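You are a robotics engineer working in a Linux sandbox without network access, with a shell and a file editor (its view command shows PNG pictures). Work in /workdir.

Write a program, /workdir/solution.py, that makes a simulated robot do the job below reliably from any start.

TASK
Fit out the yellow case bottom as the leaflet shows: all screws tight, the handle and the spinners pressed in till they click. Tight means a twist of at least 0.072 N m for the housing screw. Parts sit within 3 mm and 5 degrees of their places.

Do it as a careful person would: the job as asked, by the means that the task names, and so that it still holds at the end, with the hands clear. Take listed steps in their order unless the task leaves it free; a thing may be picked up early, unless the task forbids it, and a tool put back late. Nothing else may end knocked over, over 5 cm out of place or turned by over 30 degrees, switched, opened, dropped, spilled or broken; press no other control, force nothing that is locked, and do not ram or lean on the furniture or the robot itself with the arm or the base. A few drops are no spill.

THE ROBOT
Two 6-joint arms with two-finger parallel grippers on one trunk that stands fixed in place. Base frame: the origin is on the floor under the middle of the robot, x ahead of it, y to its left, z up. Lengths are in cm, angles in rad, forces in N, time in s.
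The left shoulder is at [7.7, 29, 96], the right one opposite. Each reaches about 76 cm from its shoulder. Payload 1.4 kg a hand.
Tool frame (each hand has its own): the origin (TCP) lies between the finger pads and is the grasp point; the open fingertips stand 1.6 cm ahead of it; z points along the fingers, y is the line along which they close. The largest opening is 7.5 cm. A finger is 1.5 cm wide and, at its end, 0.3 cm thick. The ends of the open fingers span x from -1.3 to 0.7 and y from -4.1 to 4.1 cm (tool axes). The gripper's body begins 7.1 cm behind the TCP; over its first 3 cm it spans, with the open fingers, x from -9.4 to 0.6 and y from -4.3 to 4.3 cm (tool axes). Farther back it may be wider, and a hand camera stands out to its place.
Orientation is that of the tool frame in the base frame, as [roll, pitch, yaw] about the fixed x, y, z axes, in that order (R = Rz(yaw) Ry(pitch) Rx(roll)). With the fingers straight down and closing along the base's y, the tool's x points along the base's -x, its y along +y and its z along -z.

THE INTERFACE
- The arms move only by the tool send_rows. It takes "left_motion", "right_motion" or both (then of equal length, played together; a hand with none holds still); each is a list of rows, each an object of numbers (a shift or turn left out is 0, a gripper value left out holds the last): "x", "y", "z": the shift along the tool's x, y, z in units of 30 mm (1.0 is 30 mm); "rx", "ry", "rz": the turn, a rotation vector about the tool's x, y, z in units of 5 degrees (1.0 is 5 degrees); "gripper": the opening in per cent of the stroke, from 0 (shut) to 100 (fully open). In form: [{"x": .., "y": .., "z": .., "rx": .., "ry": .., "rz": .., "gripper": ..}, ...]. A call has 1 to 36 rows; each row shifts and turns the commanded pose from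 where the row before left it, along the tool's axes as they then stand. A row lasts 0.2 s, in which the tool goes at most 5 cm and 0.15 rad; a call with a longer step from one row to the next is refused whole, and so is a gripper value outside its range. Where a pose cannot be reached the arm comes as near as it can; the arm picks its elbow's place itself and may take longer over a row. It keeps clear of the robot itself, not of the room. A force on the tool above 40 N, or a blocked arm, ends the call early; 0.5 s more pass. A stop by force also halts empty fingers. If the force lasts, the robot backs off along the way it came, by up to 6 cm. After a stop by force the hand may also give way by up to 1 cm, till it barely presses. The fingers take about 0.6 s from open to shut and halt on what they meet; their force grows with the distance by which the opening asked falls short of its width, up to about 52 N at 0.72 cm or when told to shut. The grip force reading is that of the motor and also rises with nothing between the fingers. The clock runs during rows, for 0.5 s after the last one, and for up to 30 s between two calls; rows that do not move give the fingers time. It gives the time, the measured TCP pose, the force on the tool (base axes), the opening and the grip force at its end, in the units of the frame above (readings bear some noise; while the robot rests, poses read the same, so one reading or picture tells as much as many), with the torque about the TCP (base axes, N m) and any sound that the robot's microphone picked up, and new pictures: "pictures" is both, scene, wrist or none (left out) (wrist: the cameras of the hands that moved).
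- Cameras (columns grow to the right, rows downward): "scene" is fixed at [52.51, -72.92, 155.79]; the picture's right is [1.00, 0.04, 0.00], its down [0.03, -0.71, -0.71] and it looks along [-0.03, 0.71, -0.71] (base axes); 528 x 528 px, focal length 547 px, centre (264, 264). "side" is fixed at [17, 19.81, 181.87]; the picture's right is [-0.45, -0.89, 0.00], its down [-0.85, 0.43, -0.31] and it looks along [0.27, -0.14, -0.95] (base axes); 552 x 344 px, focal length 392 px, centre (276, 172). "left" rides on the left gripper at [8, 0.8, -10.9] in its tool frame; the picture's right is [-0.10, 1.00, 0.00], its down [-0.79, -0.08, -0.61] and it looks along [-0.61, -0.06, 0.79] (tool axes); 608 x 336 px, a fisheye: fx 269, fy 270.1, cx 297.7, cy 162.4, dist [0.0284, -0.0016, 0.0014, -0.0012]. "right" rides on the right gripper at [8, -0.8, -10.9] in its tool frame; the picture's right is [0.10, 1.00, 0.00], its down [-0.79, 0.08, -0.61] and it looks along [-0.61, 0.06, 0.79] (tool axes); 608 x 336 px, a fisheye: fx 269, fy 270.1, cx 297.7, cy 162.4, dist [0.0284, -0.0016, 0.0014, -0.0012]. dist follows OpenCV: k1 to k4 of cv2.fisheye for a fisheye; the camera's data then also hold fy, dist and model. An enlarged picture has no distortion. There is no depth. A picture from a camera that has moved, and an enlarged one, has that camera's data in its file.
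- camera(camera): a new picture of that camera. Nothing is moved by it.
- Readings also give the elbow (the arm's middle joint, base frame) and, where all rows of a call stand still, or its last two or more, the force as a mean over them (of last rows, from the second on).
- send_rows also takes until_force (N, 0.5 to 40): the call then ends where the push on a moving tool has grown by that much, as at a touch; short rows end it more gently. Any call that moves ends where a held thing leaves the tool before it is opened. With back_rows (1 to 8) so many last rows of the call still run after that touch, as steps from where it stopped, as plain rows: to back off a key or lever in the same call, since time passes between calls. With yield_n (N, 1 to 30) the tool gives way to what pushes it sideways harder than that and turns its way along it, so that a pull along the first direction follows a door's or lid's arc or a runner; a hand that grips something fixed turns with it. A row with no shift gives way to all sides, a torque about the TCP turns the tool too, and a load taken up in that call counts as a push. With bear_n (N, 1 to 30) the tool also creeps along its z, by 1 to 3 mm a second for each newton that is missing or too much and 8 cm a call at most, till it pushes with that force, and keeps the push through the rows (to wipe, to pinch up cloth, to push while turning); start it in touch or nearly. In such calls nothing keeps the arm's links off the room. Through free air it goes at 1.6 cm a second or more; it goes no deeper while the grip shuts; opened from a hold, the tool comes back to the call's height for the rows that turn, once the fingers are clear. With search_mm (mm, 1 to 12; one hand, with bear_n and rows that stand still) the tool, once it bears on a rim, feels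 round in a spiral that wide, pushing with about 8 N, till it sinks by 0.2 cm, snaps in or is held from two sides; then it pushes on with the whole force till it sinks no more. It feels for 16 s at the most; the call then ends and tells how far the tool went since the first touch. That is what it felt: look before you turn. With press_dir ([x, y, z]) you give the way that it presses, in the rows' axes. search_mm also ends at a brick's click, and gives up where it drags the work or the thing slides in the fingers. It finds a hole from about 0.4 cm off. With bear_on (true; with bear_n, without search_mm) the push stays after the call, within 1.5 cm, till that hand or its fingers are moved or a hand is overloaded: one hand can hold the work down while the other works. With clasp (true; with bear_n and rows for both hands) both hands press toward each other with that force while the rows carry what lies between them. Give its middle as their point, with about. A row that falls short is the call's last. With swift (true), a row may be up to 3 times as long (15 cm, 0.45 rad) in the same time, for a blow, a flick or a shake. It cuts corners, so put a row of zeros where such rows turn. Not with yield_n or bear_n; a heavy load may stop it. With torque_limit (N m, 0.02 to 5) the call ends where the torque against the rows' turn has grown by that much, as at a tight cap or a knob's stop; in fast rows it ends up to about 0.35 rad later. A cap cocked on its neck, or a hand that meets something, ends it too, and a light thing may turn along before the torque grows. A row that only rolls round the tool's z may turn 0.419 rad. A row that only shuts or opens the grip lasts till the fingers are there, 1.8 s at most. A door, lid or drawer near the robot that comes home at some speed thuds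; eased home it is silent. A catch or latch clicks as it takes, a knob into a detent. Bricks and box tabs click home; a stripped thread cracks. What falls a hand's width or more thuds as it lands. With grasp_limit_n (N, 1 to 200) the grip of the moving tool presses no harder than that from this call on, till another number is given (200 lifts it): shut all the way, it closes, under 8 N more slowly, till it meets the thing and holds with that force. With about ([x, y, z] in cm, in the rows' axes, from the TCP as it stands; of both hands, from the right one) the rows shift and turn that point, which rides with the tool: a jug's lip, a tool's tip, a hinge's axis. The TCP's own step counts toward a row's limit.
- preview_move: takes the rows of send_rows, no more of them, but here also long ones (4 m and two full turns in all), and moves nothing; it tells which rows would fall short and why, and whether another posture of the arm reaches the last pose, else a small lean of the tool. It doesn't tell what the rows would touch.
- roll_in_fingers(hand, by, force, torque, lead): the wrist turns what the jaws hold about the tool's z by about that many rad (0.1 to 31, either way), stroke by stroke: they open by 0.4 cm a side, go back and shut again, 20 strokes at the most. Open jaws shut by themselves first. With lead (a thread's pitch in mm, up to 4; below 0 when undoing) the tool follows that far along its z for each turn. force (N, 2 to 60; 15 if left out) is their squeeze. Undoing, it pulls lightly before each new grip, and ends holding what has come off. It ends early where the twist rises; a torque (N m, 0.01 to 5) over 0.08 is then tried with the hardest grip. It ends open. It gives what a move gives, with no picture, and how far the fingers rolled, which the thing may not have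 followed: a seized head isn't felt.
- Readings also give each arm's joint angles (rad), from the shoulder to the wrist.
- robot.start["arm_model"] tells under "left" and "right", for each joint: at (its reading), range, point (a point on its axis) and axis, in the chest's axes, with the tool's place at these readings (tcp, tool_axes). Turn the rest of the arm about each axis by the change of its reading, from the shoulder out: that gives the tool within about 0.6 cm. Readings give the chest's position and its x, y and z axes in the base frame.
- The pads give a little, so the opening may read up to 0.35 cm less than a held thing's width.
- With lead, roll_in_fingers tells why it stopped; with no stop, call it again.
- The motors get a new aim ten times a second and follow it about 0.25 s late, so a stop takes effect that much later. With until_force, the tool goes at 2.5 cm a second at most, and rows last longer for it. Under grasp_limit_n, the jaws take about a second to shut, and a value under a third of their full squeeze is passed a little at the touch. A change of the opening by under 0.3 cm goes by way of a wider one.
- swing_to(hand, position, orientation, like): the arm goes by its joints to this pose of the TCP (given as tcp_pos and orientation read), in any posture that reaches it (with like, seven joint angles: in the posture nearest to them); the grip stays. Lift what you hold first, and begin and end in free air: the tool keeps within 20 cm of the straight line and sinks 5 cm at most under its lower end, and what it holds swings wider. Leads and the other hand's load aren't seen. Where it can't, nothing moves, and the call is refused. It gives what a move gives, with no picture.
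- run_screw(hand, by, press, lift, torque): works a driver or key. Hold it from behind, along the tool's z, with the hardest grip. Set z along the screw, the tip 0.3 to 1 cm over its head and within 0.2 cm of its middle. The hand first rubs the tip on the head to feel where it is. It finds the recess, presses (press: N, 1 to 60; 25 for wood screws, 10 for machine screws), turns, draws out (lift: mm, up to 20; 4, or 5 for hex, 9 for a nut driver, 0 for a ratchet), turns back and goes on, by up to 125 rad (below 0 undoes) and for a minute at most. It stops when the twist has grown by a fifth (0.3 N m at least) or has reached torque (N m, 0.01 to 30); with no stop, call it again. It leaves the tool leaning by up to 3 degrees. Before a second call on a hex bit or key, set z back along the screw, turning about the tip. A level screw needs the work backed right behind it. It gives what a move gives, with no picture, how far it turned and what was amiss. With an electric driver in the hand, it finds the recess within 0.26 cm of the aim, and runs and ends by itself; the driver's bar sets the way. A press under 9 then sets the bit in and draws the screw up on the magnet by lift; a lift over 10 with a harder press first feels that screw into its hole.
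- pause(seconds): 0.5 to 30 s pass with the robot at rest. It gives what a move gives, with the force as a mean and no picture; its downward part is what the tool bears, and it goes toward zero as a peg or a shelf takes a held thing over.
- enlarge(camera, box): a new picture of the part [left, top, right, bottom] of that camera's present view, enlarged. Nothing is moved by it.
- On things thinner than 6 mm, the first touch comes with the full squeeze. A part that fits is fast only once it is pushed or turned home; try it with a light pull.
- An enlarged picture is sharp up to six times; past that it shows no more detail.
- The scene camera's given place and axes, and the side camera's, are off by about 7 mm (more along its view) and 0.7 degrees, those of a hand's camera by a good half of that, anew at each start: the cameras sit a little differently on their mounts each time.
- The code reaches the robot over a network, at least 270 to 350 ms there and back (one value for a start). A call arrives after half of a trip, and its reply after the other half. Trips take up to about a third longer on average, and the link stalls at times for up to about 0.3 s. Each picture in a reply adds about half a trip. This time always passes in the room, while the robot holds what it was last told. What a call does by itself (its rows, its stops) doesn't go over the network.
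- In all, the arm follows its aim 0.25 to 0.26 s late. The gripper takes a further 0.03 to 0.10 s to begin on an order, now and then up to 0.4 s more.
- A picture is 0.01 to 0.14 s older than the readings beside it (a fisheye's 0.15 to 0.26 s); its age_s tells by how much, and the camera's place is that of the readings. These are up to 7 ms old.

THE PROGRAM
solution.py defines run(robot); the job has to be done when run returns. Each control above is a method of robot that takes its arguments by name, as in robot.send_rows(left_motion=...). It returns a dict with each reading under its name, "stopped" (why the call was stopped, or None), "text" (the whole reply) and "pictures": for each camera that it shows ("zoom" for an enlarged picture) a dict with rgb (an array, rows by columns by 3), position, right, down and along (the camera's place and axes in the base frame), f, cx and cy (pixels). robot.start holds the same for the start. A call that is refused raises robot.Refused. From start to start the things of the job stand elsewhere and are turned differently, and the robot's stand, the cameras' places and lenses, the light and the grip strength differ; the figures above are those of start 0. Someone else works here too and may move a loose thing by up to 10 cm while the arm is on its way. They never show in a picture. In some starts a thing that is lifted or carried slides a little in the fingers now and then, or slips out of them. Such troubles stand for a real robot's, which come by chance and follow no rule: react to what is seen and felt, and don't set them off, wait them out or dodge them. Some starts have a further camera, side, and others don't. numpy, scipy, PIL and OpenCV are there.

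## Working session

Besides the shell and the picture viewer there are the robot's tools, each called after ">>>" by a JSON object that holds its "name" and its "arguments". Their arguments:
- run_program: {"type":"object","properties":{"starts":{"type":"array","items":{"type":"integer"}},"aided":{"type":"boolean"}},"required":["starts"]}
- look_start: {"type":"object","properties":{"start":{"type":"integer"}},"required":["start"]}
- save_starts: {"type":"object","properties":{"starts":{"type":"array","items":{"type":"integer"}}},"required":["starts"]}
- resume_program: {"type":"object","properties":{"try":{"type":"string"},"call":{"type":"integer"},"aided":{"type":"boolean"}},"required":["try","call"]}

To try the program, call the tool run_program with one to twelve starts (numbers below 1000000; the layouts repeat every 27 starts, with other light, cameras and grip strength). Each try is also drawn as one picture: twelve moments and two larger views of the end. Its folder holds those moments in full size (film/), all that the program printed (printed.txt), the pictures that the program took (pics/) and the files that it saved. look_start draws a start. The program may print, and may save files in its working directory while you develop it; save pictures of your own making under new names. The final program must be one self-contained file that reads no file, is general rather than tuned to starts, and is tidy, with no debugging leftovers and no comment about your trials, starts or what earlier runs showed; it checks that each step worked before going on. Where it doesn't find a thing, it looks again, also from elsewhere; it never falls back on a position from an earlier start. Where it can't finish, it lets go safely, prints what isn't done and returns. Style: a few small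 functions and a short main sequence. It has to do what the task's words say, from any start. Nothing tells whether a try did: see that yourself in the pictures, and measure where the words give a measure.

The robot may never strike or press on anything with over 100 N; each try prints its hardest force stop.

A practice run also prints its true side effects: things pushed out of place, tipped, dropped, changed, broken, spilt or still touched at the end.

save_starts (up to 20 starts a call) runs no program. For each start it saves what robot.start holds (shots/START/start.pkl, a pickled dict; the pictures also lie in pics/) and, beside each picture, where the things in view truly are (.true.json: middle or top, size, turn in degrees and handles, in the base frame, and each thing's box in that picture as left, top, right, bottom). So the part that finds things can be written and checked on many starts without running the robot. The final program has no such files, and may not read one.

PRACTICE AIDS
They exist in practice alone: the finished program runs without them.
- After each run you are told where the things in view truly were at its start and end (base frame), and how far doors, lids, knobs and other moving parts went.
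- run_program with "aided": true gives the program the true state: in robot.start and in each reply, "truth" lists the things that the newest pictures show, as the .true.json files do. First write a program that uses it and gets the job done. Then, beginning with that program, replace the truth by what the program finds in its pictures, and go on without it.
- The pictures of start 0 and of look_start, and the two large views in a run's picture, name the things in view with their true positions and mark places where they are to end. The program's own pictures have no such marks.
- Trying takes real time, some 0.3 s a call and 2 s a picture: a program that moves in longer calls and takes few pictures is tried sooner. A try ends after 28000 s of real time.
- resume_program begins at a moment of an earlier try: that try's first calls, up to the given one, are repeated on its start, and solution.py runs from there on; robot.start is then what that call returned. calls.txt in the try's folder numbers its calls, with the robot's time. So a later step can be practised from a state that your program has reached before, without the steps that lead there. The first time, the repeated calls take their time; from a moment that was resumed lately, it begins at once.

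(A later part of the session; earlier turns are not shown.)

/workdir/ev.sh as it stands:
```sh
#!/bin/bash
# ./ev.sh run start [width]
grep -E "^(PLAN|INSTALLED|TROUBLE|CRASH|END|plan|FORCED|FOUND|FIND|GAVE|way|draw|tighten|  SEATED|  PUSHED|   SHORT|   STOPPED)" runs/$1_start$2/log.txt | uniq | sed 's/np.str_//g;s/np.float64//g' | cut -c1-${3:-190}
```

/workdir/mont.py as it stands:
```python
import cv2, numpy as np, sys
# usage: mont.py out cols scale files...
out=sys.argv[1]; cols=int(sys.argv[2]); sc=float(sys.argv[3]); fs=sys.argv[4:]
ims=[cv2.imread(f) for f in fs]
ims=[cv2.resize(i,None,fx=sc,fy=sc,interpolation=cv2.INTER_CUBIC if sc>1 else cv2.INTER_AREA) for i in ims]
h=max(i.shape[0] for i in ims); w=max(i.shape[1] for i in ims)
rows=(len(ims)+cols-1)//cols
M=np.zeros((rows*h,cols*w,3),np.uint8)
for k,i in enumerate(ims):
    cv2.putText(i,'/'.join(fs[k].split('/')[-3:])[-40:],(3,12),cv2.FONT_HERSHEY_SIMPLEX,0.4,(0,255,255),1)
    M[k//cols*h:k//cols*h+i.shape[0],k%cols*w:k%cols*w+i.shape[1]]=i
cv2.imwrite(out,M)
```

```bash
cd /workdir; for s in 54 55 62 68 70; do echo == $s; ./ev.sh 038 $s 170 | grep -v "^plan" | tail -14; done; grep -c MISSED runs/038_*/log.txt; grep -h STAGED runs/038_*/log.txt | cut -c1-150 | head -40; ls runs/038_start54
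```

```text
== 54
TROUBLE the housing isn't where it was
FIND housing [50.8  28.86 74.07]
FOUND upright [47.92 31.45 74.07] -110.60580571370134
  SEATED housing over seat -0.07 seen -0.03 clicks 0
INSTALLED housing t 207.7 setbacks 1
  SEATED screw over seat -0.20 seen -0.23 clicks 0
tighten right tilt 20.999999999999982 [115.  -5.]
INSTALLED screw t 411.9 setbacks 0
draw nearer [48.26 -8.45 78.94] 2.9999999999998015 [ 0.03 -0.06 -0.29 -0.33  0.92  0.1 ] q2 0.7326825763748002
FIND case [53.73  2.55 73.97]
FOUND upright [54.76  3.1  74.07] -92.42070044581475
  SEATED handle over seat -0.07 seen -0.07 clicks 1
INSTALLED handle t 557.9 setbacks 0
END 568.7
== 55
TROUBLE the housing isn't where it was
FIND housing [71.96 33.04 74.12]
FOUND upright [77.15 27.11 74.12] 75.14397132666242
draw nearer [77.12 27.22 74.4 ] 57.00000000000002 [ 0.06 -0.05 -0.66 -0.02  0.55 -0.02] q2 0.5509431844563757
FIND housing [66.93 27.63 74.4 ]
FOUND upright [66.91 27.58 74.12] 75.20689434198981
  SEATED housing over seat -0.11 seen -0.06 clicks 0
INSTALLED housing t 543.5 setbacks 1
draw nearer [51.13 12.46 78.98] 6.000000000000086 [-0.21  0.1  -0.26  0.57  1.57 -0.03] q2 0.7499329912071143
FIND case [55.51  0.86 74.32]
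FOUND upright [56.65  0.45 74.12] -92.08159874073469
  SEATED handle over seat 0.03 seen 0.03 clicks 1
INSTALLED handle t 727.1 setbacks 0
END 737.7
== 62
PLAN layout 8
  SEATED housing over seat -0.05 seen -0.04 clicks 0
INSTALLED housing t 257.7 setbacks 0
  SEATED screw over seat 0.02 seen 0.02 clicks 0
tighten right tilt 20.999999999999982 [110. -10.]
INSTALLED screw t 438.0 setbacks 0
draw nearer [ 51.04 -12.4   78.75] 6.000000000000086 [-0.08 -0.04 -0.36 -0.68  1.49  0.06] q2 0.7517935077620699
FIND case [56.39 -1.3  74.01]
FOUND upright [57.46 -1.   73.89] -92.56018496955771
  SEATED handle over seat -0.11 seen -0.10 clicks 1
INSTALLED handle t 535.6 setbacks 0
END 546.3
== 68
  SEATED housing over seat -0.11 seen -0.07 clicks 0
INSTALLED housing t 180.9 setbacks 0
  SEATED housing over seat -0.08 seen -0.07 clicks 0
INSTALLED housing t 249.6 setbacks 0
  SEATED housing over seat -0.08 seen -0.03 clicks 0
INSTALLED housing t 369.0 setbacks 0
  SEATED housing over seat -0.10 seen -0.05 clicks 0
INSTALLED housing t 503.0 setbacks 0
draw nearer [47.97 12.93 78.87] 0.0 [-0.09  0.11 -0.27  0.52  1.55  0.03] q2 0.8326990608413507
FIND case [53.58  2.07 74.01]
FOUND upright [54.78  1.49 74.  ] -86.44063300500906
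  SEATED handle over seat 0.01 seen 0.01 clicks 1
INSTALLED handle t 641.5 setbacks 0
END 652.2
== 70
PLAN layout 16
  SEATED housing over seat -0.03 seen -0.02 clicks 0
INSTALLED housing t 183.6 setbacks 0
  SEATED screw over seat 0.02 seen -0.01 clicks 0
tighten right tilt 20.999999999999982 [115.  -5.]
INSTALLED screw t 387.7 setbacks 0
draw nearer [48.04 -9.66 78.83] 8.537736462515939e-07 [ 0.08 -0.09 -0.21 -0.64  1.26  0.22] q2 0.5964102325573456
FIND case [53.09  1.48 73.96]
FOUND upright [54.19  1.98 73.98] -90.86408500293282
  SEATED handle over seat -0.02 seen -0.03 clicks 1
INSTALLED handle t 504.2 setbacks 0
END 514.8
runs/038_start54/log.txt:1
runs/038_start55/log.txt:3
runs/038_start57/log.txt:1
runs/038_start59/log.txt:0
runs/038_start60/log.txt:1
runs/038_start62/log.txt:1
runs/038_start63/log.txt:0
runs/038_start65/log.txt:1
runs/038_start66/log.txt:1
runs/038_start68/log.txt:1
runs/038_start69/log.txt:1
runs/038_start70/log.txt:0
calls.txt
ck_finish138.pkl
ck_handle196.pkl
ck_housing50.pkl
ck_housing57.pkl
ck_screw92.pkl
ck_survey.pkl
ck_trouble53.pkl
film.png
fit001.jpg
fit001.pkl
fit002.jpg
fit002.pkl
fit003.jpg
fit003.pkl
fit004.jpg
fit004.pkl
fit005.jpg
fit005.pkl
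fit006.jpg
fit006.pkl
fit007.jpg
fit007.pkl
fit008.jpg
fit008.pkl
fit009.jpg
fit009.pkl
fit010.jpg
fit010.pkl
fit011.jpg
fit011.pkl
fit012.jpg
fit012.pkl
fit013.jpg
fit013.pkl
fit014.jpg
fit014.pkl
fit015.jpg
fit015.pkl
fit016.jpg
fit016.pkl
fit017.jpg
fit017.pkl
fit018.jpg
fit018.pkl
fit019.jpg
fit019.pkl
fit020.jpg
fit020.pkl
fit021.jpg
fit021.pkl
fit022.jpg
fit022.pkl
fit023.jpg
fit023.pkl
fit024.jpg
fit024.pkl
fit025.jpg
fit025.pkl
fit026.jpg
fit026.pkl
fit027.jpg
fit027.pkl
fit028.jpg
fit028.pkl
fit029.jpg
fit029.pkl
fit030.jpg
fit030.pkl
fit031.jpg
fit031.pkl
fit032.jpg
fit032.pkl
fit033.jpg
fit033.pkl
fit034.jpg
fit034.pkl
fit035.jpg
fit035.pkl
fit036.jpg
fit036.pkl
fit037.jpg
fit037.pkl
fit038.jpg
fit038.pkl
fit039.jpg
fit039.pkl
fit040.jpg
fit040.pkl
fit041.jpg
fit041.pkl
fit042.jpg
fit042.pkl
fit043.jpg
fit043.pkl
fit044.jpg
fit044.pkl
fit045.jpg
fit045.pkl
fit046.jpg
fit046.pkl
fit047.jpg
fit047.pkl
fit048.jpg
fit048.pkl
fit049.jpg
fit049.pkl
fit050.jpg
fit050.pkl
fit051.jpg
fit051.pkl
fit052.jpg
fit052.pkl
fit053.jpg
fit053.pkl
fit054.jpg
fit054.pkl
fit055.jpg
fit055.pkl
fit056.jpg
fit056.pkl
fit057.jpg
fit057.pkl
fit058.jpg
fit058.pkl
fit059.jpg
fit059.pkl
fit060.jpg
fit060.pkl
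fit061.jpg
fit061.pkl
fit062.jpg
fit062.pkl
fit063.jpg
fit063.pkl
fit064.jpg
fit064.pkl
fit065.jpg
fit065.pkl
fit066.jpg
fit066.pkl
fit067.jpg
fit067.pkl
hook185.jpg
hook185.pkl
log.txt
lost194.jpg
lost194.pkl
lost55.jpg
lost55.pkl
printed.txt
put136_screw.jpg
put136_screw.pkl
put240_handle.jpg
put240_handle.pkl
put89_housing.jpg
put89_housing.pkl
solution.py
```

```bash
cd /workdir; cat src/a_head.py src/d_arm.py
```

```text
from operator import itemgetter

import cv2
import numpy as np
from scipy.optimize import least_squares
from scipy.spatial import ConvexHull
from scipy.spatial.transform import Rotation

DEG = np.pi / 180
UP = np.array([0.0, 0.0, 1.0])


# ---------------------------------------------------------------- poses (4 x 4 matrices, cm)

def pose(shift=(0, 0, 0), turn=(0, 0, 0)):
    T = np.eye(4)
    T[:3, :3] = Rotation.from_rotvec(turn).as_matrix()
    T[:3, 3] = shift
    return T


def frame(axes, origin):
    return pose(origin, Rotation.from_matrix(axes).as_rotvec())


def hand(position, heading, tilt):
    """Tool pose with the fingers down, leaning forward by tilt in the direction of heading."""
    return pose(position, heading * UP) @ pose(turn=(0, np.pi - tilt, 0))


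def flat(x=0.0, y=0.0, z=0.0, yaw=0.0):
    return pose((x, y, z), yaw * UP)


def inv(T):
    return np.linalg.inv(T)


def apply(T, points):
    return np.asarray(points, float) @ T[:3, :3].T + T[:3, 3]


def yaw_of(T):
    return np.arctan2(T[1, 0], T[0, 0])


def wrap(angle):
    return (angle + np.pi) % (2 * np.pi) - np.pi


def unit(v):
    return v / (np.linalg.norm(v, axis=-1, keepdims=True) + 1e-12)


def gap(A, B):
    """Shift and turn, in base axes, that take pose A to pose B."""
    return np.r_[B[:3, 3] - A[:3, 3], Rotation.from_matrix(B[:3, :3] @ A[:3, :3].T).as_rotvec()]


def nudged(T, step):
    """Pose T shifted and turned about its own origin, in base axes."""
    out = pose(turn=step[3:]) @ T
    out[:3, 3] = T[:3, 3] + step[:3]
    return out


def raised(T, height):
    return flat(z=height) @ T


def between(A, B, count):
    """So many poses on the straight way from A to B, the last being B."""
    return np.array([nudged(A, gap(A, B) * (k + 1) / count) for k in range(count)])


# ---------------------------------------------------------------- the arms

class Trouble(Exception):
    """A step didn't work out."""


EASY_POSTURE = np.array([0.0, 0.7, 1.2, 0.7, 1.57, 0.0])
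STIFFNESS = np.array([8000, 8000, 8000, 1000, 1000, 1000])  # N cm per rad
FRICTION = np.array([0.007, 0.018, 0.012, 0.009, 0.008, 0.007])  # rad by which a joint trails its aim
SHAKE = np.array([0.007, 0.03, -0.025, -0.012, 0.009, 0.008])
PLAY = np.array([0.12, 0.04, 0.04, 0.04, 0.12, 0.12]) * DEG  # slack that the readings don't show
STRETCHED = 0.55  # elbow angle under which the arm is hard to steer
WIDE, SHUT = 7.5, 0.25


class Chain:
    """The joints of one arm, from the robot's own model of it."""

    def __init__(self, start, side):
        model = start["arm_model"][side]
        chest = frame(np.transpose(start["chest axes"]), start["chest position"])
        self.moving = np.flatnonzero(np.ptp(model["range"], axis=1) > 0)
        self.rest, self.limits = np.array(model["at"])[self.moving], np.array(model["range"])[self.moving].T
        self.axes = unit(np.array(model["axis"])[self.moving] @ chest[:3, :3].T)
        self.points = apply(chest, model["point"])[self.moving]
        self.tool = chest @ frame(np.transpose(model["tool_axes"]), model["tcp"])

    def forward(self, q):
        """Tool poses, Jacobians and joint places for rows of joint angles."""
        T, axes, points = np.tile(np.eye(4), (len(q), 1, 1)), [], []
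        for axis, point, angle in zip(self.axes, self.points, (q - self.rest).T):
            axes.append(T[:, :3, :3] @ axis)
            points.append(T[:, :3, :3] @ point + T[:, :3, 3])
            T[:, :3, :3] = T[:, :3, :3] @ Rotation.from_rotvec(np.outer(angle, axis)).as_matrix()
            T[:, :3, 3] = points[-1] - T[:, :3, :3] @ point
        T, axes, points = T @ self.tool, np.stack(axes, axis=1), np.stack(points, axis=1)
        return T, np.concatenate([np.cross(axes, T[:, None, :3, 3] - points), axes], axis=2).transpose(0, 2, 1), points

    def pose(self, q):
        return self.forward(q[None])[0][0]

    def jacobian(self, q):
        return self.forward(q[None])[1][0]

    def within(self, q):
        """Joint angles kept clear of the joints' ends and of a straight elbow."""
        return np.clip(q, np.where(np.arange(6) == 2, STRETCHED - 0.13, self.limits[0] + 0.03), self.limits[1] - 0.03)

    def inverse(self, targets, seed=EASY_POSTURE, rounds=40, elbow=0.0):
        """Joint angles for many tool poses, with the elbow bent by so much at least, and how far each falls short (cm)."""
        targets, weight = np.reshape(targets, (-1, 4, 4)), np.array([1, 1, 1, 20, 20, 20])
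        q, short, change = seed + np.zeros((len(targets), 6)), np.ones(len(targets)), np.ones(len(targets))
        low, high = np.where(np.arange(6) == 2, elbow, self.limits[0]), self.limits[1]
        for _ in range(rounds):
            busy = np.flatnonzero(change > 1e-5)
            if len(busy):
                T, J, _ = self.forward(q[busy])
                turn = Rotation.from_matrix(targets[busy, :3, :3] @ T[:, :3, :3].transpose(0, 2, 1)).as_rotvec()
                miss, Jt = np.c_[targets[busy, :3, 3] - T[:, :3, 3], turn] * weight, J.transpose(0, 2, 1) * weight
                for _ in range(2):
                    step = np.linalg.solve(Jt @ Jt.transpose(0, 2, 1) + 0.3 * np.eye(6), Jt @ miss[..., None])[..., 0]
                    Jt = Jt * np.where(step < 0, q[busy] > low, q[busy] < high)[..., None]
                change[busy], short[busy] = np.abs(step).max(axis=1), np.linalg.norm(miss, axis=1)
                q[busy] = np.clip(q[busy] + step / np.maximum(change[busy, None] / 0.4, 1), low, high)
        return q, short


def shaken(aims, levels):
    """Aims with a to-and-fro of every joint added, which frees the joints from their friction."""
    return aims + np.outer(levels * (-1.0) ** np.arange(len(levels))[::-1], SHAKE)


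class Arm:
    """An arm with its gripper and camera. Poses are true ones: those read, corrected by the measured offsets."""

    def __init__(self, robot, side):
        self.robot, self.side, self.chain = robot, side, Chain(robot.start, side)
        self.offsets, self.mount = np.zeros(6), np.eye(4)
        self.held, self.hold, self.grip, self.parked, self.clicks = None, None, np.eye(4), False, 0
        self.read(robot.start)
        self.aim = self.q
        self.lens = inv(self.pose) @ camera_pose(robot.start["pictures"][side])
        self.fisheye = View(robot.start["pictures"][side], np.eye(4))

    def read(self, reply):
        def value(name):
            return np.array(reply[f"{self.side}_{name}"])
        T = frame(Rotation.from_euler("xyz", value("orientation")).as_matrix(), value("tcp_pos"))
        self.q = self.chain.inverse(T, value("joint angles")[self.chain.moving])[0][0]
        self.width, self.force, self.reply = float(value("width")), value("contact_force"), reply
        self.clicks += sum(line.count("snap") + line.count("click") for line in reply["text"].splitlines() if line.startswith("heard"))
        if self.held and (self.width > SHUT or reply.get("stopped")):
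            self.held.T = self.pose @ self.grip

    @property
    def fumbled(self):
        """Whether the held thing has left its place between the pads."""
        return bool(self.held) and abs(self.width - self.hold.width + 0.1) > 0.55

    @property
    def pose(self):
        return self.chain.pose(self.q + self.offsets)

    def aims(self, poses, forces=(0, 0, 0), at=None, near=None):
        """Aims for the joints, near the present or a given posture, that bring the tool to the poses and push with the forces at a point."""
        q = self.chain.inverse(poses, self.q if near is None else near, elbow=STRETCHED)[0]
        T, J, _ = self.chain.forward(q)
        forces = np.atleast_2d(forces) + np.zeros((len(q), 3))
        torques = np.cross(0 * T[:, :3, 3] if at is None else at - T[:, :3, 3], forces)
        return q - self.offsets + (np.c_[forces, torques][:, None] @ J)[:, 0] / STIFFNESS

    def anchor(self, q):
        """Go to an aim by the joints; the robot's commanded pose is then known exactly, whatever it was before."""
        goal, like = self.chain.pose(q), np.zeros(7)
        like[self.chain.moving] = q
        angles = Rotation.from_matrix(goal[:3, :3]).as_euler("xyz")
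        try:
            self.read(self.robot.swing_to(hand=self.side, position=goal[:3, 3].tolist(), orientation=angles.tolist(), like=like.tolist()))
        except self.robot.Refused as refusal:
            raise Trouble(f"the {self.side} arm can't swing: {refusal}")
        self.aim = self.q if self.reply["stopped"] else q

    def swing(self, T):
        self.anchor(self.chain.within(self.chain.inverse(T, elbow=STRETCHED)[0][0] - self.offsets))
        self.play([self.aim] * 3)

    def play(self, aims, opening=None, pace=1.0, **options):
        """Send the joints through the aims, one row each, or more where a step is too long for the pace."""
        path, openings = [self.aim], []
        for aim, width in zip(self.chain.within(aims), np.broadcast_to(opening, len(aims))):
            move = self.chain.jacobian((path[-1] + aim) / 2) @ (aim - path[-1])
            size = max(np.linalg.norm(move[:3]) / 4, np.linalg.norm(move[3:]) / 0.13, np.abs(aim - path[-1]).max() / 0.2)
            path += list(np.linspace(path[-1], aim, int(size / pace) + 2)[1:])
            openings += [width] * (int(size / pace) + 1)
        poses, rows = self.chain.forward(np.array(path))[0], []
        for step, width in zip(inv(poses[:-1]) @ poses[1:], openings):
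            values = np.r_[step[:3, 3] / 3, Rotation.from_matrix(step[:3, :3]).as_rotvec() / (5 * DEG)]
            rows.append(dict(zip(("x", "y", "z", "rx", "ry", "rz"), values.round(6).tolist())))
            if width is not None:
                rows[-1]["gripper"] = float(np.clip(width / WIDE, 0, 1) * 100)
        self.aim, self.parked = path[-1], False
        for first in range(0, len(rows), 36):
            self.read(self.robot.send_rows(**{f"{self.side}_motion": rows[first:first + 36]}, **options))
            if self.reply["stopped"]:
                self.aim = self.q
                raise Trouble(self.reply["stopped"])
            if any("out of reach" in key for key in self.reply):
                log('   SHORT', [(k, v) for k, v in self.reply.items() if 'reach' in k], self.q, path[-1])  #L
                self.anchor(self.chain.within(self.q))
                raise Trouble(f"the {self.side} arm fell short")
            if self.fumbled:
                self.aim = self.q
                raise Trouble(f"the {self.held.name} has slipped from the fingers")

    def glide(self, T):
        """Go to T, shaking the joints less and less so that they end in the middle of their friction."""
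        count = int(np.linalg.norm(gap(self.pose, T)[:3]) / 0.6)
        aims = self.aims(np.array([*between(self.pose, T, count + 1)] + [T] * 10))
        self.play(shaken(aims, np.r_[[1.6] * count, np.linspace(2, 0.5, 10), 0]))
        bound = np.array([0.35] * 3 + [0.01] * 3)
        self.aim = self.aims(nudged(T, 0.4 * np.clip(gap(T, self.pose), -bound, bound)))[0]
        log('    glide', gap(T, self.pose) * [1, 1, 1, 57, 57, 57], 'q2 %.2f' % self.q[2], 'F', self.force)  #L

    def settle(self, T, within, weights=np.eye(3), tries=4):
        """Come to rest at T in free air, as exactly as the readings tell."""
        for _ in range(tries):
            self.glide(T)
            miss = gap(self.pose, T)
            if np.linalg.norm(weights @ miss[:3]) < within:
                break
        if np.linalg.norm(weights @ miss[:3]) > 0.9 or np.linalg.norm(miss[3:]) > 5 * DEG:
            raise Trouble(f"the {self.side} hand doesn't get to its place")

    def leading(self, poses, forces=(0, 0, 0), at=None):
        """Aims that draw the tool from the first pose through the others, running ahead by the joints' friction."""
        leads = [0 * FRICTION]
        for step in np.diff(self.aims(poses), axis=0):
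            leads.append(np.clip(leads[-1] + 12 * step, -FRICTION, FRICTION))
        return self.aims(poses, forces, at) + [leads[1], *leads[1:]]

    def lift(self, height):
        """Go straight up."""
        T = raised(self.pose, height)
        aims = self.leading(np.array([self.pose, *between(self.pose, T, 2 + int(height / 0.7))]))
        self.play([*aims, aims[-1], self.aims(T)[0]], pace=0.5)
        log('    lift', gap(T, self.pose) * [1, 1, 1, 57, 57, 57], 'F', self.force, 'w', self.width)  #L

    def fall_line(self):
        """The tool's motion per cm of sinking when the shoulder alone turns, and that turn."""
        rates = self.chain.jacobian(self.q)[:3, 1]
        return rates / -rates[2], np.eye(6)[1] / -rates[2]

    def lower(self, height):
        """Come down to a height, or to a light touch, by the shoulder alone, which keeps the tool on a known line."""
        turn = self.fall_line()[1]
        aim = self.aims(self.pose)[0] + np.sign(turn) * 0.7 * FRICTION
        for step in range(4):
            left = self.pose[2, 3] - height
            if left > 0.1:
                self.play(np.linspace(aim, aim + 0.8 * left * turn, 3))
                aim = self.aim
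                log('    lower: left %.2f -> %.2f' % (left, self.pose[2, 3] - height), 'F', self.force)  #L
                if step and self.pose[2, 3] - height > max(0.6, left - 0.1):
                    return

    def bear(self, T, forces, at, level=1.0, **options):
        """Stay at T and push with one force after the other, shaking the joints."""
        aims = self.aims(np.array([T] * len(forces)), forces, at)
        self.play(shaken(aims, level * np.minimum(1, np.arange(len(aims))[::-1] / 3)), **options)
        log('    bear', forces[-1], gap(T, self.pose) * [1, 1, 1, 57, 57, 57], 'F', self.force, 'w', self.width)  #L

    def set_fingers(self, opening, force=200):
        self.play([self.aims(self.pose)[0]] * 2, opening, grasp_limit_n=force)

    def picture(self, point=None, radius=None, tries=3):
        """The hand camera's whole picture, or one enlarged round a point, taken at rest, and the camera's true pose."""
        if point is None:
            picture = self.robot.camera(camera=self.side)["pictures"][self.side]
        else:
            local = apply(inv(self.pose @ self.mount @ self.lens), point)
            size = self.fisheye.size
            half = np.clip(self.fisheye.focal[0] * np.arctan(radius / np.linalg.norm(local)), 45, size[1] / 2 - 1)
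            centre = np.clip(self.fisheye.project(local), half, size - half - 1)
            corners = np.r_[centre - half, centre + half].astype(int).tolist()
            picture = self.robot.enlarge(camera=self.side, box=corners)["pictures"]["zoom"]
        read, crept = self.chain.pose(self.q), np.array(picture["position"]) - apply(self.chain.pose(self.q), self.lens[:3, 3])
        self.q = self.chain.inverse(nudged(read, np.r_[crept, 0, 0, 0]), self.q)[0][0]
        if np.linalg.norm(crept) > 0.1 and tries > 1:
            return self.picture(point, radius, tries - 1)
        return picture, self.pose @ self.mount @ inv(self.chain.pose(self.q)) @ camera_pose(picture)
```

```bash
cd /workdir; grep -H MISSED runs/038_*/log.txt | cut -c1-170; for s in 54 68; do echo == $s; grep -n -A8 -B8 "^draw nearer" runs/038_start$s/log.txt | cut -c1-200; done; sed -n 183,192p runs/038_start54/calls.txt | cut -c1-300; python3 mont.py pics/m.png 3 0.7 runs/038_start54/hook*.jpg runs/038_start68/hook*.jpg runs/038_start62/hook*.jpg
```

```text
runs/038_start54/log.txt:  MISSED handle [-0.24  0.01  0.8 ] bias [ 0.12 -0.    0.  ]
runs/038_start55/log.txt:  MISSED handle [-0.21 -0.42  0.82] bias [0.11 0.21 0.  ]
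runs/038_start55/log.txt:  MISSED handle [ 0.33 -0.16  1.09] bias [-0.06  0.29  0.  ]
runs/038_start55/log.txt:  MISSED handle [-0.36  0.33  0.82] bias [0.12 0.12 0.  ]
runs/038_start57/log.txt:  MISSED bush [0.26 0.07 0.8 ] bias [-0.13 -0.03  0.  ]
runs/038_start60/log.txt:  MISSED screw [-0.06 -0.16  0.47] bias [0.03 0.08 0.  ]
runs/038_start62/log.txt:  MISSED housing [-0.12 -0.09  0.19] bias [0.06 0.04 0.  ]
runs/038_start65/log.txt:  MISSED housing [-0.23  0.06  0.2 ] bias [ 0.11 -0.03  0.  ]
runs/038_start66/log.txt:  MISSED bush [0.01 0.13 0.9 ] bias [-0.01 -0.07  0.  ]
runs/038_start68/log.txt:  MISSED handle [0.3  0.06 0.87] bias [-0.15 -0.03  0.  ]
runs/038_start69/log.txt:  MISSED screw [0.37 0.03 0.48] bias [-0.19 -0.02  0.  ]
== 54
187-   fit055 CASE t=417 m=0.70 d [-0.04 -0.18 -0.1  -0.6   0.44 -0.17] sd [0.01 0.01 0.02] 0.3s
188-   fit056 HOUSING t=417 m=0.60 d [-0.03 -0.06 -0.01  0.18 -0.14 -0.03] sd [0.01 0.01 0.03] 0.3s
189-    glide [-0.17  0.04 -0.12 -0.21  0.41  0.21] q2 0.73 F [-1.6 -1.  -0.4]
190-   fit057 CASE t=422 m=0.72 d [-0.07  0.1   0.    0.08  0.11  0.11] sd [0.01 0.01 0.02] 0.3s
191-   fit058 HOUSING t=422 m=0.61 d [-0.02 -0.06 -0.    0.14  0.1   0.26] sd [0.01 0.01 0.03] 0.2s
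192-    glide [-0.02 -0.1  -0.13  0.16 -0.11  0.1 ] q2 0.74 F [0.  0.  0.5]
193-    lower: left 1.67 -> 0.62 F [2.3 1.1 3.2]
194-    lower: left 0.62 -> 0.61 F [1.4 0.  4.1]
195:draw nearer [48.26 -8.45 78.94] 2.9999999999998015 [ 0.03 -0.06 -0.29 -0.33  0.92  0.1 ] q2 0.7326825763748002
196-    lift [-0.1   0.03 -0.19 -0.02  0.18  0.01] F [-1.5 -0.8  0. ] w 0.0
197-INSTALL handle t 436.9
198-FIND case [53.73  2.55 73.97]
199-   TRUTH case bottom [54.5, 3.3, 76.6] -92.0 0 [74.0, 79.2]
200-FOUND upright [54.76  3.1  74.07] -92.42070044581475
201-plan handle [41.75 36.78 74.07] -> [54.76  3.1  78.07] case goal left Hold tilt 39 tool z [-0.02  0.63 -0.78] [-0.03 -0.63 -0.78] incline -0.00 cost 2.83
202-CHECKPOINT handle196 call 196 t 449.4
203-   fit059 HANDLE t=464 m=0.70 d [ 0.    0.11 -0.06 -0.07  0.11  0.45] sd [0.02 0.04 0.03] 1.9s
== 68
272-   fit065 CASE t=516 m=0.78 d [ 0.04  0.03 -0.02 -0.02  0.62 -0.03] sd [0.01 0.02 0.03] 0.2s
273-   fit066 HOUSING t=516 m=0.67 d [ 0.08 -0.05 -0.02 -0.09 -0.08 -0.03] sd [0.01 0.01 0.02] 0.2s
274-    glide [-0.26 -0.09 -0.12 -0.03  0.4  -0.19] q2 0.86 F [-2.2  1.6 -0.1]
275-   fit067 CASE t=521 m=0.71 d [-0.03  0.    0.03 -0.01  0.07 -0.04] sd [0.01 0.01 0.03] 0.2s
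276-   fit068 HOUSING t=521 m=0.67 d [ 0.07 -0.05 -0.02 -0.08 -0.11  0.  ] sd [0.01 0.01 0.02] 0.2s
277-    glide [-0.01  0.02  0.14 -0.15 -0.16  0.04] q2 0.84 F [-1.8  0.4 -0.1]
278-    lower: left 1.94 -> 0.69 F [-0.3  0.7 -0.2]
279-    lower: left 0.69 -> 0.63 F [-4.   0.7  3. ]
280:draw nearer [47.97 12.93 78.87] 0.0 [-0.09  0.11 -0.27  0.52  1.55  0.03] q2 0.8326990608413507
281-    lift [ 0.   -0.01 -0.13  0.05  0.16 -0.  ] F [-1.3  0.1  0. ] w 0.02
282-INSTALL handle t 536.5
283-FIND case [53.58  2.07 74.01]
284-   TRUTH case bottom [54.7, 2.1, 76.6] -85.0 0 [74.0, 79.2]
285-FOUND upright [54.78  1.49 74.  ] -86.44063300500906
286-plan handle [41.55 29.68 74.  ] -> [54.78  1.49 78.  ] case goal left Hold tilt 36 tool z [ 0.04 -0.59 -0.81] [ 0.04 -0.59 -0.81] incline 0.00 cost 2.57
287-CHECKPOINT handle260 call 260 t 539.2
288-   fit069 HANDLE t=548 m=0.53 d [-0.05  0.55 -0.01  0.17  0.03  0.15] sd [0.02 0.07 0.03] 0.8s
183 426.3 s send_rows
184 427.8 s send_rows
185 429.2 s send_rows
186 429.5 s enlarge
187 434.0 s send_rows
188 436.9 s send_rows
189 437.2 s camera
190 439.1 s send_rows
191 443.0 s send_rows
192 444.1 s swing_to
```

```bash
cd /workdir; cat src/g_act.py src/h_screw.py
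```

```text
# ---------------------------------------------------------------- picking and placing

SQUEEZE = {"housing": 40, "handle": 50, "screw": 30, "bush": 40, "spinner": 50}
PRESS = {"housing": 6, "screw": 6, "handle": 19, "bush": 3, "spinner": 19}
AIM = {"housing": 0.1, "handle": 0.08, "screw": 0.06, "bush": 0.07, "spinner": 0.07}


class Astray(Trouble):
    """A thing isn't where it was thought to be."""

    def __init__(self, thing):
        super().__init__(f"the {thing.name} isn't where it was")
        thing.lost = True


def slack(thing, again):
    """How far a thing may be from where it is expected, once what it sits on has been measured."""
    if thing.stray:
        spread = loose(0.25, 0, 0.15) if again else loose(0.5, 0, 0.35)
        spread[2, 2] /= 2.5 if thing.base and thing.name in ROUND else 1
        spread[3:, 3:] = thing.T[:3, :3] * (4, 4, 0.3 if thing.name in ROUND else 4) * DEG
        return spread
    if thing.base is None:
        return loose(0.2, 0.6, 0.12, 0.25) if again else loose(0.5, 1.5 if thing.name == "case" else 3, 0.3, 0.4)
    if thing.name == "screw" and thing.base.name == "housing":
        return loose(0.04, 1, 0.2, 0.3 if thing.fitted else 3)
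    if thing.fitted:
        return loose(0.12, 1.5, 0.03, 0.3)
    return loose(0.3, 3, 0.03, 0.3) if thing.base.name == "case" else loose(0.12, 3, 0.1, 1 + (thing.name == "spinner"))


def best_swing(view, T):
    """Fit a spinner whose wheels are at T while its stem may have swung round them."""
    tried = []
    for swing in range(-75, 76, 25):
        guess = T @ pose(AXLE, (0, swing * DEG, 0)) @ pose(-AXLE)
        found = best_fit([view], SPINNER, guess, seen_from(apply(T, AXLE), guess, 0.1, 8), tries=0)
        tried.append(((found[1] - 0.4) * len(Outline(view, SPINNER, found[0]).points) - 0.1 * abs(swing), found))
    return max(tried, key=itemgetter(0))[1]


def sight(bench, arm, thing, point, again=False, last_try=False):
    """Measure afresh where a thing is, and all that it sits on, in pictures round a point."""
    view, doubt = None, np.zeros((6, 6))
    for other in bench.bearers(thing):
        if view is None or other.name == "screw":
            view = bench.look(arm, point, 4 if other.name == "screw" else 7)
        prior = other.T if other.stray else other.base.T @ other.local if other.base else other.T if again else bench.upright(other)
        own, lever = slack(other, again), seen_from((other.base or other).T[:3, 3], other.T, 1, 1 / DEG)
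        doubt = own @ own.T + lever @ doubt @ lever.T
        enough = 0.6 if other.base or other.stray else 0.65 if other.name == "case" else 0.75
        T, match, covariance = bench.measure(view, other, prior, np.linalg.cholesky(doubt), enough)
        if other.stray and other.name == "spinner" and not again:
            T, match, _ = best_swing(view, T)
        if match > (0.25 if other.name in ROUND else 0.35 if other.name == "spinner" else 0.45):
            bench.put(other, T)
            doubt = covariance
        elif not other.fitted and (other is thing or view.share_shown(other.shape, prior) > 0.05):
            if last_try:
                raise Astray(other)
            return sight(bench, arm, thing, point, last_try=True)
    return view


def sight_held(bench, arm, view=None, doubt=0.13):
    """Measure how the held part lies between the pads."""
    def spread(across, along, turns):
        axes = (arm.pose @ pose(turn=(0, CAMERA_TILT, 0)))[:3, :3]
        return np.kron(np.eye(2), axes) @ np.diag([across, 0.08, along, *np.multiply(turns, (6, 4, 6) if small else (1, 3, 1)) * DEG])
    part, small, T = arm.held, arm.held.name == "screw", arm.pose @ arm.grip
    if small or view is None:
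        view = bench.look(arm, apply(T, part.shape.middle), max(3.5, 0.8 * np.max(part.shape.high - part.shape.low)))
    view.gripper = gripper(arm.pose, arm.width + 0.15)
    found = bench.measure(view, part, T, spread(doubt, 0.13 if small else doubt, doubt / 0.13), 0.6)
    if found[1] < (0.4 if part.name in ROUND else 0.55):
        slid = min(0.7, part.shape.high[2] / 4)
        found = max(found, bench.measure(view, part, raised(T, -slid), spread(slid, slid, (1, 3, 1)), 0.62), key=itemgetter(1))
    if part.name == "spinner" and (found[1] < 0.5 or doubt > 0.2):
        found = best_swing(view, found[0])
    log('    held', part.name, 'change', gap(T, found[0]) * [1, 1, 1, 57, 57, 57], 'w', arm.width)  #L
    if found[1] > 0.3:
        part.T, arm.grip = found[0], inv(arm.pose) @ found[0]


def headroom(part, T):
    """How far the hand has to rise from T for its fingers to be well over a part."""
    return apply(part.T, part.shape.points)[:, 2].max() - apply(T, box((-0.6, 0.6), (0,), (1.6,)))[:, 2].min() + 1


def peck(arm, T, within, beyond, weights=np.eye(2)):
    """From just above, come down on T and so much beyond, if nothing is in the way."""
    line = arm.fall_line()[0]
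    arm.settle(nudged(T, np.r_[-0.9 * line, 0, 0, 0]), within, weights @ np.c_[np.eye(2), line[:2]])
    arm.lower(T[2, 3] - beyond)


def pick(bench, arm, part, hold, tilt):
    """Take hold of a part and lift it a little."""
    def grasp():
        return part.T @ hold.tool(tilt)
    rise, stray = headroom(part, grasp()), part.stray
    bench.travel(arm, raised(grasp(), rise + 1.5), hold.opening + 1)
    sight(bench, arm, part, apply(part.T, hold.point))
    arm.glide(raised(grasp(), max(1.3, rise - 1 + 0.6 * stray)))
    sight(bench, arm, part, apply(part.T, hold.point), again=True)
    if hold.width < 3:
        arm.set_fingers(hold.opening)
    across = unit(grasp()[:2, 1])
    peck(arm, grasp(), AIM[part.name], 0.25 * (stray and part.name in ROUND), np.array([0.4 * across[::-1] * (1, -1), across]))
    log('   at part', gap(grasp(), arm.pose) * [1, 1, 1, 57, 57, 57])  #L
    if arm.pose[2, 3] < grasp()[2, 3] + max(0.3 + 0.2 * stray, 0.8 * hold.drop):
        arm.set_fingers(0, 7)
        arm.set_fingers(0, SQUEEZE[part.name])
    log('   closed', arm.width, gap(grasp(), arm.pose) * [1, 1, 1, 57, 57, 57], arm.reply[arm.side + '_grip_force'])  #L
    if abs(arm.width - hold.width + 0.1) > min(0.35, hold.width / 4):
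        snap(bench, arm, part.T[:3, 3], 5, f'miss{bench.robot.n}')  #L
        arm.set_fingers(hold.opening)
        arm.lift(rise)
        part.lost = stray
        raise Trouble(f"the {part.name} isn't between the fingers")
    middle = apply(inv(arm.pose) @ part.T, hold.point)
    arm.held, arm.hold, arm.grip = part, hold, pose((0, -middle[1], 0)) @ inv(arm.pose) @ part.T
    part.base, part.spot, part.taken, part.stray = None, None, True, False
    arm.lift(2.5)
    sight_held(bench, arm, doubt=0.25 if stray else 0.13)


def sight_both(bench, arm, spot, again=True):
    """Measure a spot and the held part from the same place."""
    sight_held(bench, arm, sight(bench, arm, spot.base, spot.T[:3, 3], again) if spot.base else None)


def try_entry(bench, arm, spot, target):
    """Peck with the held part at a spot; gives None if it went in, or else by how much it missed."""
    def inside():
        over = gap(spot.T, part.T)
        log('   entered?', over[:3], 'depth', spot.depth)  #L
        return over[2] < spot.depth - 0.22 and np.linalg.norm(over[:2]) < 0.6
    part = arm.held
    peck(arm, target, AIM[part.name], 0.55)
    if not inside():
        arm.bear(arm.pose, [(0, 0, -2.5)] * 6, spot.T[:3, 3], 0.7)
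    if part.name == "screw":
        sight_both(bench, arm, spot)
    if inside():
        return None
    miss, line = gap(spot.T, part.T)[:3], unit(part.T[:3, 3] - apply(arm.pose, CAMERA))
    return miss + line * np.clip((spot.depth - miss[2]) / line[2], -0.15, 0.15) * (part.name == "screw")


def enter(bench, arm, spot, turn):
    """Start the held part into a spot, aiming off against the misses so far; gives the tool pose that seats it."""
    def seat():
        return spot.T @ turn @ inv(arm.grip)
    bench.travel(arm, raised(seat(), spot.depth + 3))
    arm.clicks, bias = 0, np.zeros(3)
    sight_both(bench, arm, spot, again=False)
    if not spot.depth:
        peck(arm, raised(seat(), 0 if spot.base else 0.5), 0.3, 0.4 if spot.base else 1.2)
        return seat()
    for _ in range(7):
        arm.glide(raised(seat(), spot.depth + 1.1))
        sight_both(bench, arm, spot)
        miss = try_entry(bench, arm, spot, flat(*bias) @ raised(seat(), spot.depth))
        if miss is None:
            return seat()
        bias = np.clip(bias - 0.5 * miss * (1, 1, 0), -0.3, 0.3)
        log('  MISSED', arm.held.name, miss, 'bias', bias)  #L
        arm.lift(0.8)
    raise Trouble(f"the {arm.held.name} doesn't go in")


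def sink(arm, T, at):
    """Let the held part down into its hole as far as T, shaking it loose if it sticks."""
    arm.lower(T[2, 3])
    for force in (0, -1.5, -3):
        if arm.pose[2, 3] > T[2, 3] + 0.15:
            arm.bear(T, [(0, 0, force)] * 8, at)
    log('  STAGED', arm.held.name, 'over target %.2f' % (arm.pose[2, 3] - T[2, 3]), 'clicks', arm.clicks)  #L
    if arm.pose[2, 3] > T[2, 3] + 0.22:
        raise Trouble(f"the {arm.held.name} sticks in its hole")


def press(arm, seat, at, most):
    """Push toward the seat, harder whenever that brings nothing, up to so many newtons or till it clicks."""
    force = 3
    for _ in range(14):
        before = arm.pose[2, 3]
        try:
            arm.bear(raised(seat, before - seat[2, 3] - 0.2), [(0, 0, -force)] * 5, at, 0.7)
        except Trouble:
            break
        log('   press %.0f N: over seat %.2f' % (force, arm.pose[2, 3] - seat[2, 3]), 'clicks', arm.clicks)  #L
        if before - arm.pose[2, 3] < 0.15:
            if force >= most or arm.clicks:
                break
            force = min(most, force + 4)
    arm.bear(arm.pose, [(0, 0, -1)] * 5, at, 0.8)


def place(bench, arm, spot, turn, final):
    """Put the held part on or into a spot, press it home if that is its final place, and take the hand away."""
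    part, seat = arm.held, enter(bench, arm, spot, turn)
    if final:
        press(arm, seat, spot.T[:3, 3], PRESS[part.name])
        if not arm.clicks:
            sight_both(bench, arm, spot)
        log('  SEATED', part.name, 'over seat %.2f seen %.2f' % (arm.pose[2, 3] - seat[2, 3], part.T[2, 3] - spot.T[2, 3]), 'clicks', arm.clicks)  #L
        if not arm.clicks and part.T[2, 3] > spot.T[2, 3] + (0.4 if part.name == "bush" else 0.2):
            raise Trouble(f"the {part.name} doesn't go home")
    elif spot.depth:
        sink(arm, raised(seat, spot.depth / 4), spot.T[:3, 3])
    T = spot.T @ turn
    part.T = T if spot.depth else nudged(T, gap(T, part.T) * (1, 1, 0, 0, 0, 1))
    part.base, part.local, part.stray = spot.base, inv(spot.base.T) @ part.T if spot.base else None, not spot.base
    arm.held, part.spot, part.fitted = None, spot, part.name == "spinner" and arm.clicks > 0
    arm.set_fingers(arm.hold.opening)
    arm.lift(headroom(part, arm.pose))
    snap(bench, arm, spot.T[:3, 3], 7, f'put{bench.robot.n}_{part.name}'); truth_of(bench, part)  #L


def let_go(bench, arm):
    """Open a hand that can't go on with its part, low over whatever is under it if the part is still there."""
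    part, poses = arm.held, np.array([raised(arm.pose, -depth) for depth in np.arange(0, 40, 0.5)])
    poses = poses[:np.argmax(bench.room(arm, poses) < 0.6) + 1]
    arm.held, part.lost = None, True
    if arm.width > SHUT:
        arm.play(arm.aims(poses))
    part.T = raised(part.T, bench.table + 1 - part.T[2, 3])
    arm.set_fingers(arm.hold.opening)
    arm.lift(4)


# ---------------------------------------------------------------- turning a screw home

PINCH, PINCH_OPENING = Hold((0, 0, 0.3), 0.2, 0, 0.9), 1.4
TURN, PITCH = 2 * np.pi, 0.08
HARD_TURNS = 2.5  # with the hard pinch, from a head that is nearly down till well after the pads slip on it


def longest_stroke(bench, screw):
    """The arm, the tool pose at heading 0 and the headings that give the longest stroke round a screw."""
    headings, hole, strokes = np.arange(150, -151, -5) * DEG, apply(screw.base.T, (HOLE_X, 0, FLANGE)), []
    poses = np.array([flat(*hole, heading) @ PINCH.tool(tilt) for tilt in PINCH.tilts for heading in headings])
    narrow = bench.clearance(placed(raised(poses, 0.3), hand_points(PINCH_OPENING)[0]), [screw]) < 0.2
    for arm in bench.arms:
        costs = np.where(narrow, np.inf, strain(bench, arm, poses, 0.5, PINCH_OPENING, [screw])).reshape(len(PINCH.tilts), -1)
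        costs[:, np.c_[np.cos(headings), np.sin(headings)] @ (hole - arm.chain.points[0])[:2] < 0] = np.inf
        for tilt, row in zip(PINCH.tilts, costs):
            for first, end in np.flatnonzero(np.diff(np.r_[0, row < np.inf, 0])).reshape(-1, 2):
                if end - first > 2:
                    strokes.append((np.log(min(end - first, 25)) - row[first:end].mean(), arm, PINCH.tool(tilt), headings[first:end][:25]))
    if not strokes:
        raise Trouble("a screw is out of reach")
    return max(strokes, key=itemgetter(0))[1:]


def turn_screw(arm, axis, angle, force, hard):
    """Pinch the head and turn it clockwise, pushing with a force; tells whether the pads stayed on it."""
    start, steps = arm.pose, 1 + int(angle / (0.08 if hard else 0.12))
    axis = axis - start[:3, 1] * ((axis - start[:3, 3]) @ start[:3, 1])
    poses = np.array([flat(*axis, -a) @ flat(*-axis) @ start for a in np.linspace(0, angle, steps + 1)])
    try:
        arm.play([arm.aim, *arm.leading(poses, force, axis)], 0, grasp_limit_n=38 if hard else 20)
    except Trouble:
        return False
    log('    turn t%.0f' % CLOCK[0], gap(poses[-1], arm.pose) * DD, 'F', arm.force, 'w', arm.width, 'q2 %.2f' % arm.q[2], arm.reply[arm.side + '_grip_force'])  #L
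    return 0.6 < arm.width < 1.1


def turn_back(arm, poses):
    """Open the fingers and take them back through the poses; tells whether that went well."""
    try:
        arm.play([arm.aim, *arm.leading(np.array([arm.pose, *poses]))], PINCH_OPENING)
    except Trouble:
        return False
    return True


def sight_screw(bench, arm, screw, rise, again):
    """How far a screw's head stands over its flange; the expected rise if the head is hidden."""
    arm.anchor(arm.aim)
    screw.local = flat(HOLE_X, 0, FLANGE + rise)
    bench.put(screw, screw.base.T @ screw.local)
    sight(bench, arm, screw, apply(screw.base.T, (HOLE_X, 0, FLANGE)), again)
    screw.local = flat(HOLE_X, 0, (inv(screw.base.T) @ screw.T)[2, 3])
    return screw.local[2, 3] - FLANGE


def tighten(bench, screw):
    """Run a screw down by strokes of the fingers, and go on with a hard pinch till they slip on it and it sinks no more."""
    def at(heading, height):
        return flat(*apply(housing.T, (HOLE_X, 0, FLANGE + height + max(0, rise - 0.4))), heading) @ tool
    housing, (arm, tool, headings) = screw.base, longest_stroke(bench, screw)
    home, bias, on_head, misses = housing.T, np.zeros(3), False, 0
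    rise, turned, hard = screw.local[2, 3] - FLANGE, 0.0, 0.0
    seen = [(turned, rise)]
    log('tighten', arm.side, 'tilt', np.arccos(-tool[2, 2]) / DEG, headings[[0, -1]] / DEG)  #L
    while turned < 16 * TURN and misses < 6:
        if not on_head:
            bench.travel(arm, at(headings[0], 2.5), PINCH_OPENING)
        if not on_head or turned - seen[-1][0] > (2 if hard else 3):
            rise = sight_screw(bench, arm, screw, max(min(rise, -0.03), rise - PITCH * (turned - seen[-1][0]) / TURN), on_head)
            screw.fitted |= turned > TURN and rise < 0.3
            seen.append((turned, rise))
            log('  screw gap %.2f' % rise, 'turned %.2f hard %.2f' % (turned / TURN, hard / TURN), 'creep', (gap(home, housing.T) * DD)[[0, 1, 2, 5]])  #L
        stuck = turned > 1.3 * TURN and np.interp(seen[-1][0] - 1.3 * TURN, *zip(*seen)) - rise < 0.03
        if stuck and hard > HARD_TURNS * TURN or hard and rise < 0.07 and gap(home, housing.T)[5] < -8 * DEG:
            return arm.lift(2.5)
        if not on_head:
            peck(arm, at(headings[0], 0), 0.1, 0.2)
        firm = hard > 0 or rise < 0.07 or stuck
        angle = min(headings[0] - headings[-1], 1.05 if firm else np.inf)
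        homing = np.clip(1.5 * gap(housing.T, home)[:3], -1.5, 1.5) * (1, 1, 0)
        on_head = turn_screw(arm, apply(housing.T, (HOLE_X, 0, FLANGE)), angle, homing - (8 if firm else 5) * UP, firm)
        misses = 0 if on_head else misses + 1
        gain = angle if on_head else TURN / 4 * (rise < 0 and hard > TURN)  # a head that is down and throws the pads off is tight
        turned, hard = turned + gain, (hard + gain) * (firm and rise < 0.2)
        if on_head:
            poses = [at(heading, 0.3) for heading in np.linspace(headings[0] - angle, headings[0], 2 + int(angle / 0.12))]
            on_head = turn_back(arm, flat(*bias) @ np.array(poses + [at(headings[0], 0), at(headings[0], -0.2)]))
            miss = gap(arm.pose, at(headings[0], 0))[:3] * on_head
            bias, on_head = np.clip(bias + 0.4 * miss * (1, 1, 0), -0.4, 0.4), on_head and np.linalg.norm(miss) < 0.45
            log('    back t%.0f' % CLOCK[0], 'miss', miss, 'bias', bias, 'F', arm.force, 'q2 %.2f' % arm.q[2], 'q6 %.2f' % arm.q[5])  #L
        if not on_head:
            arm.set_fingers(PINCH_OPENING)
            arm.lift(1.5)
    raise Trouble("a screw doesn't get tight") if screw.fitted else Astray(screw)
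```

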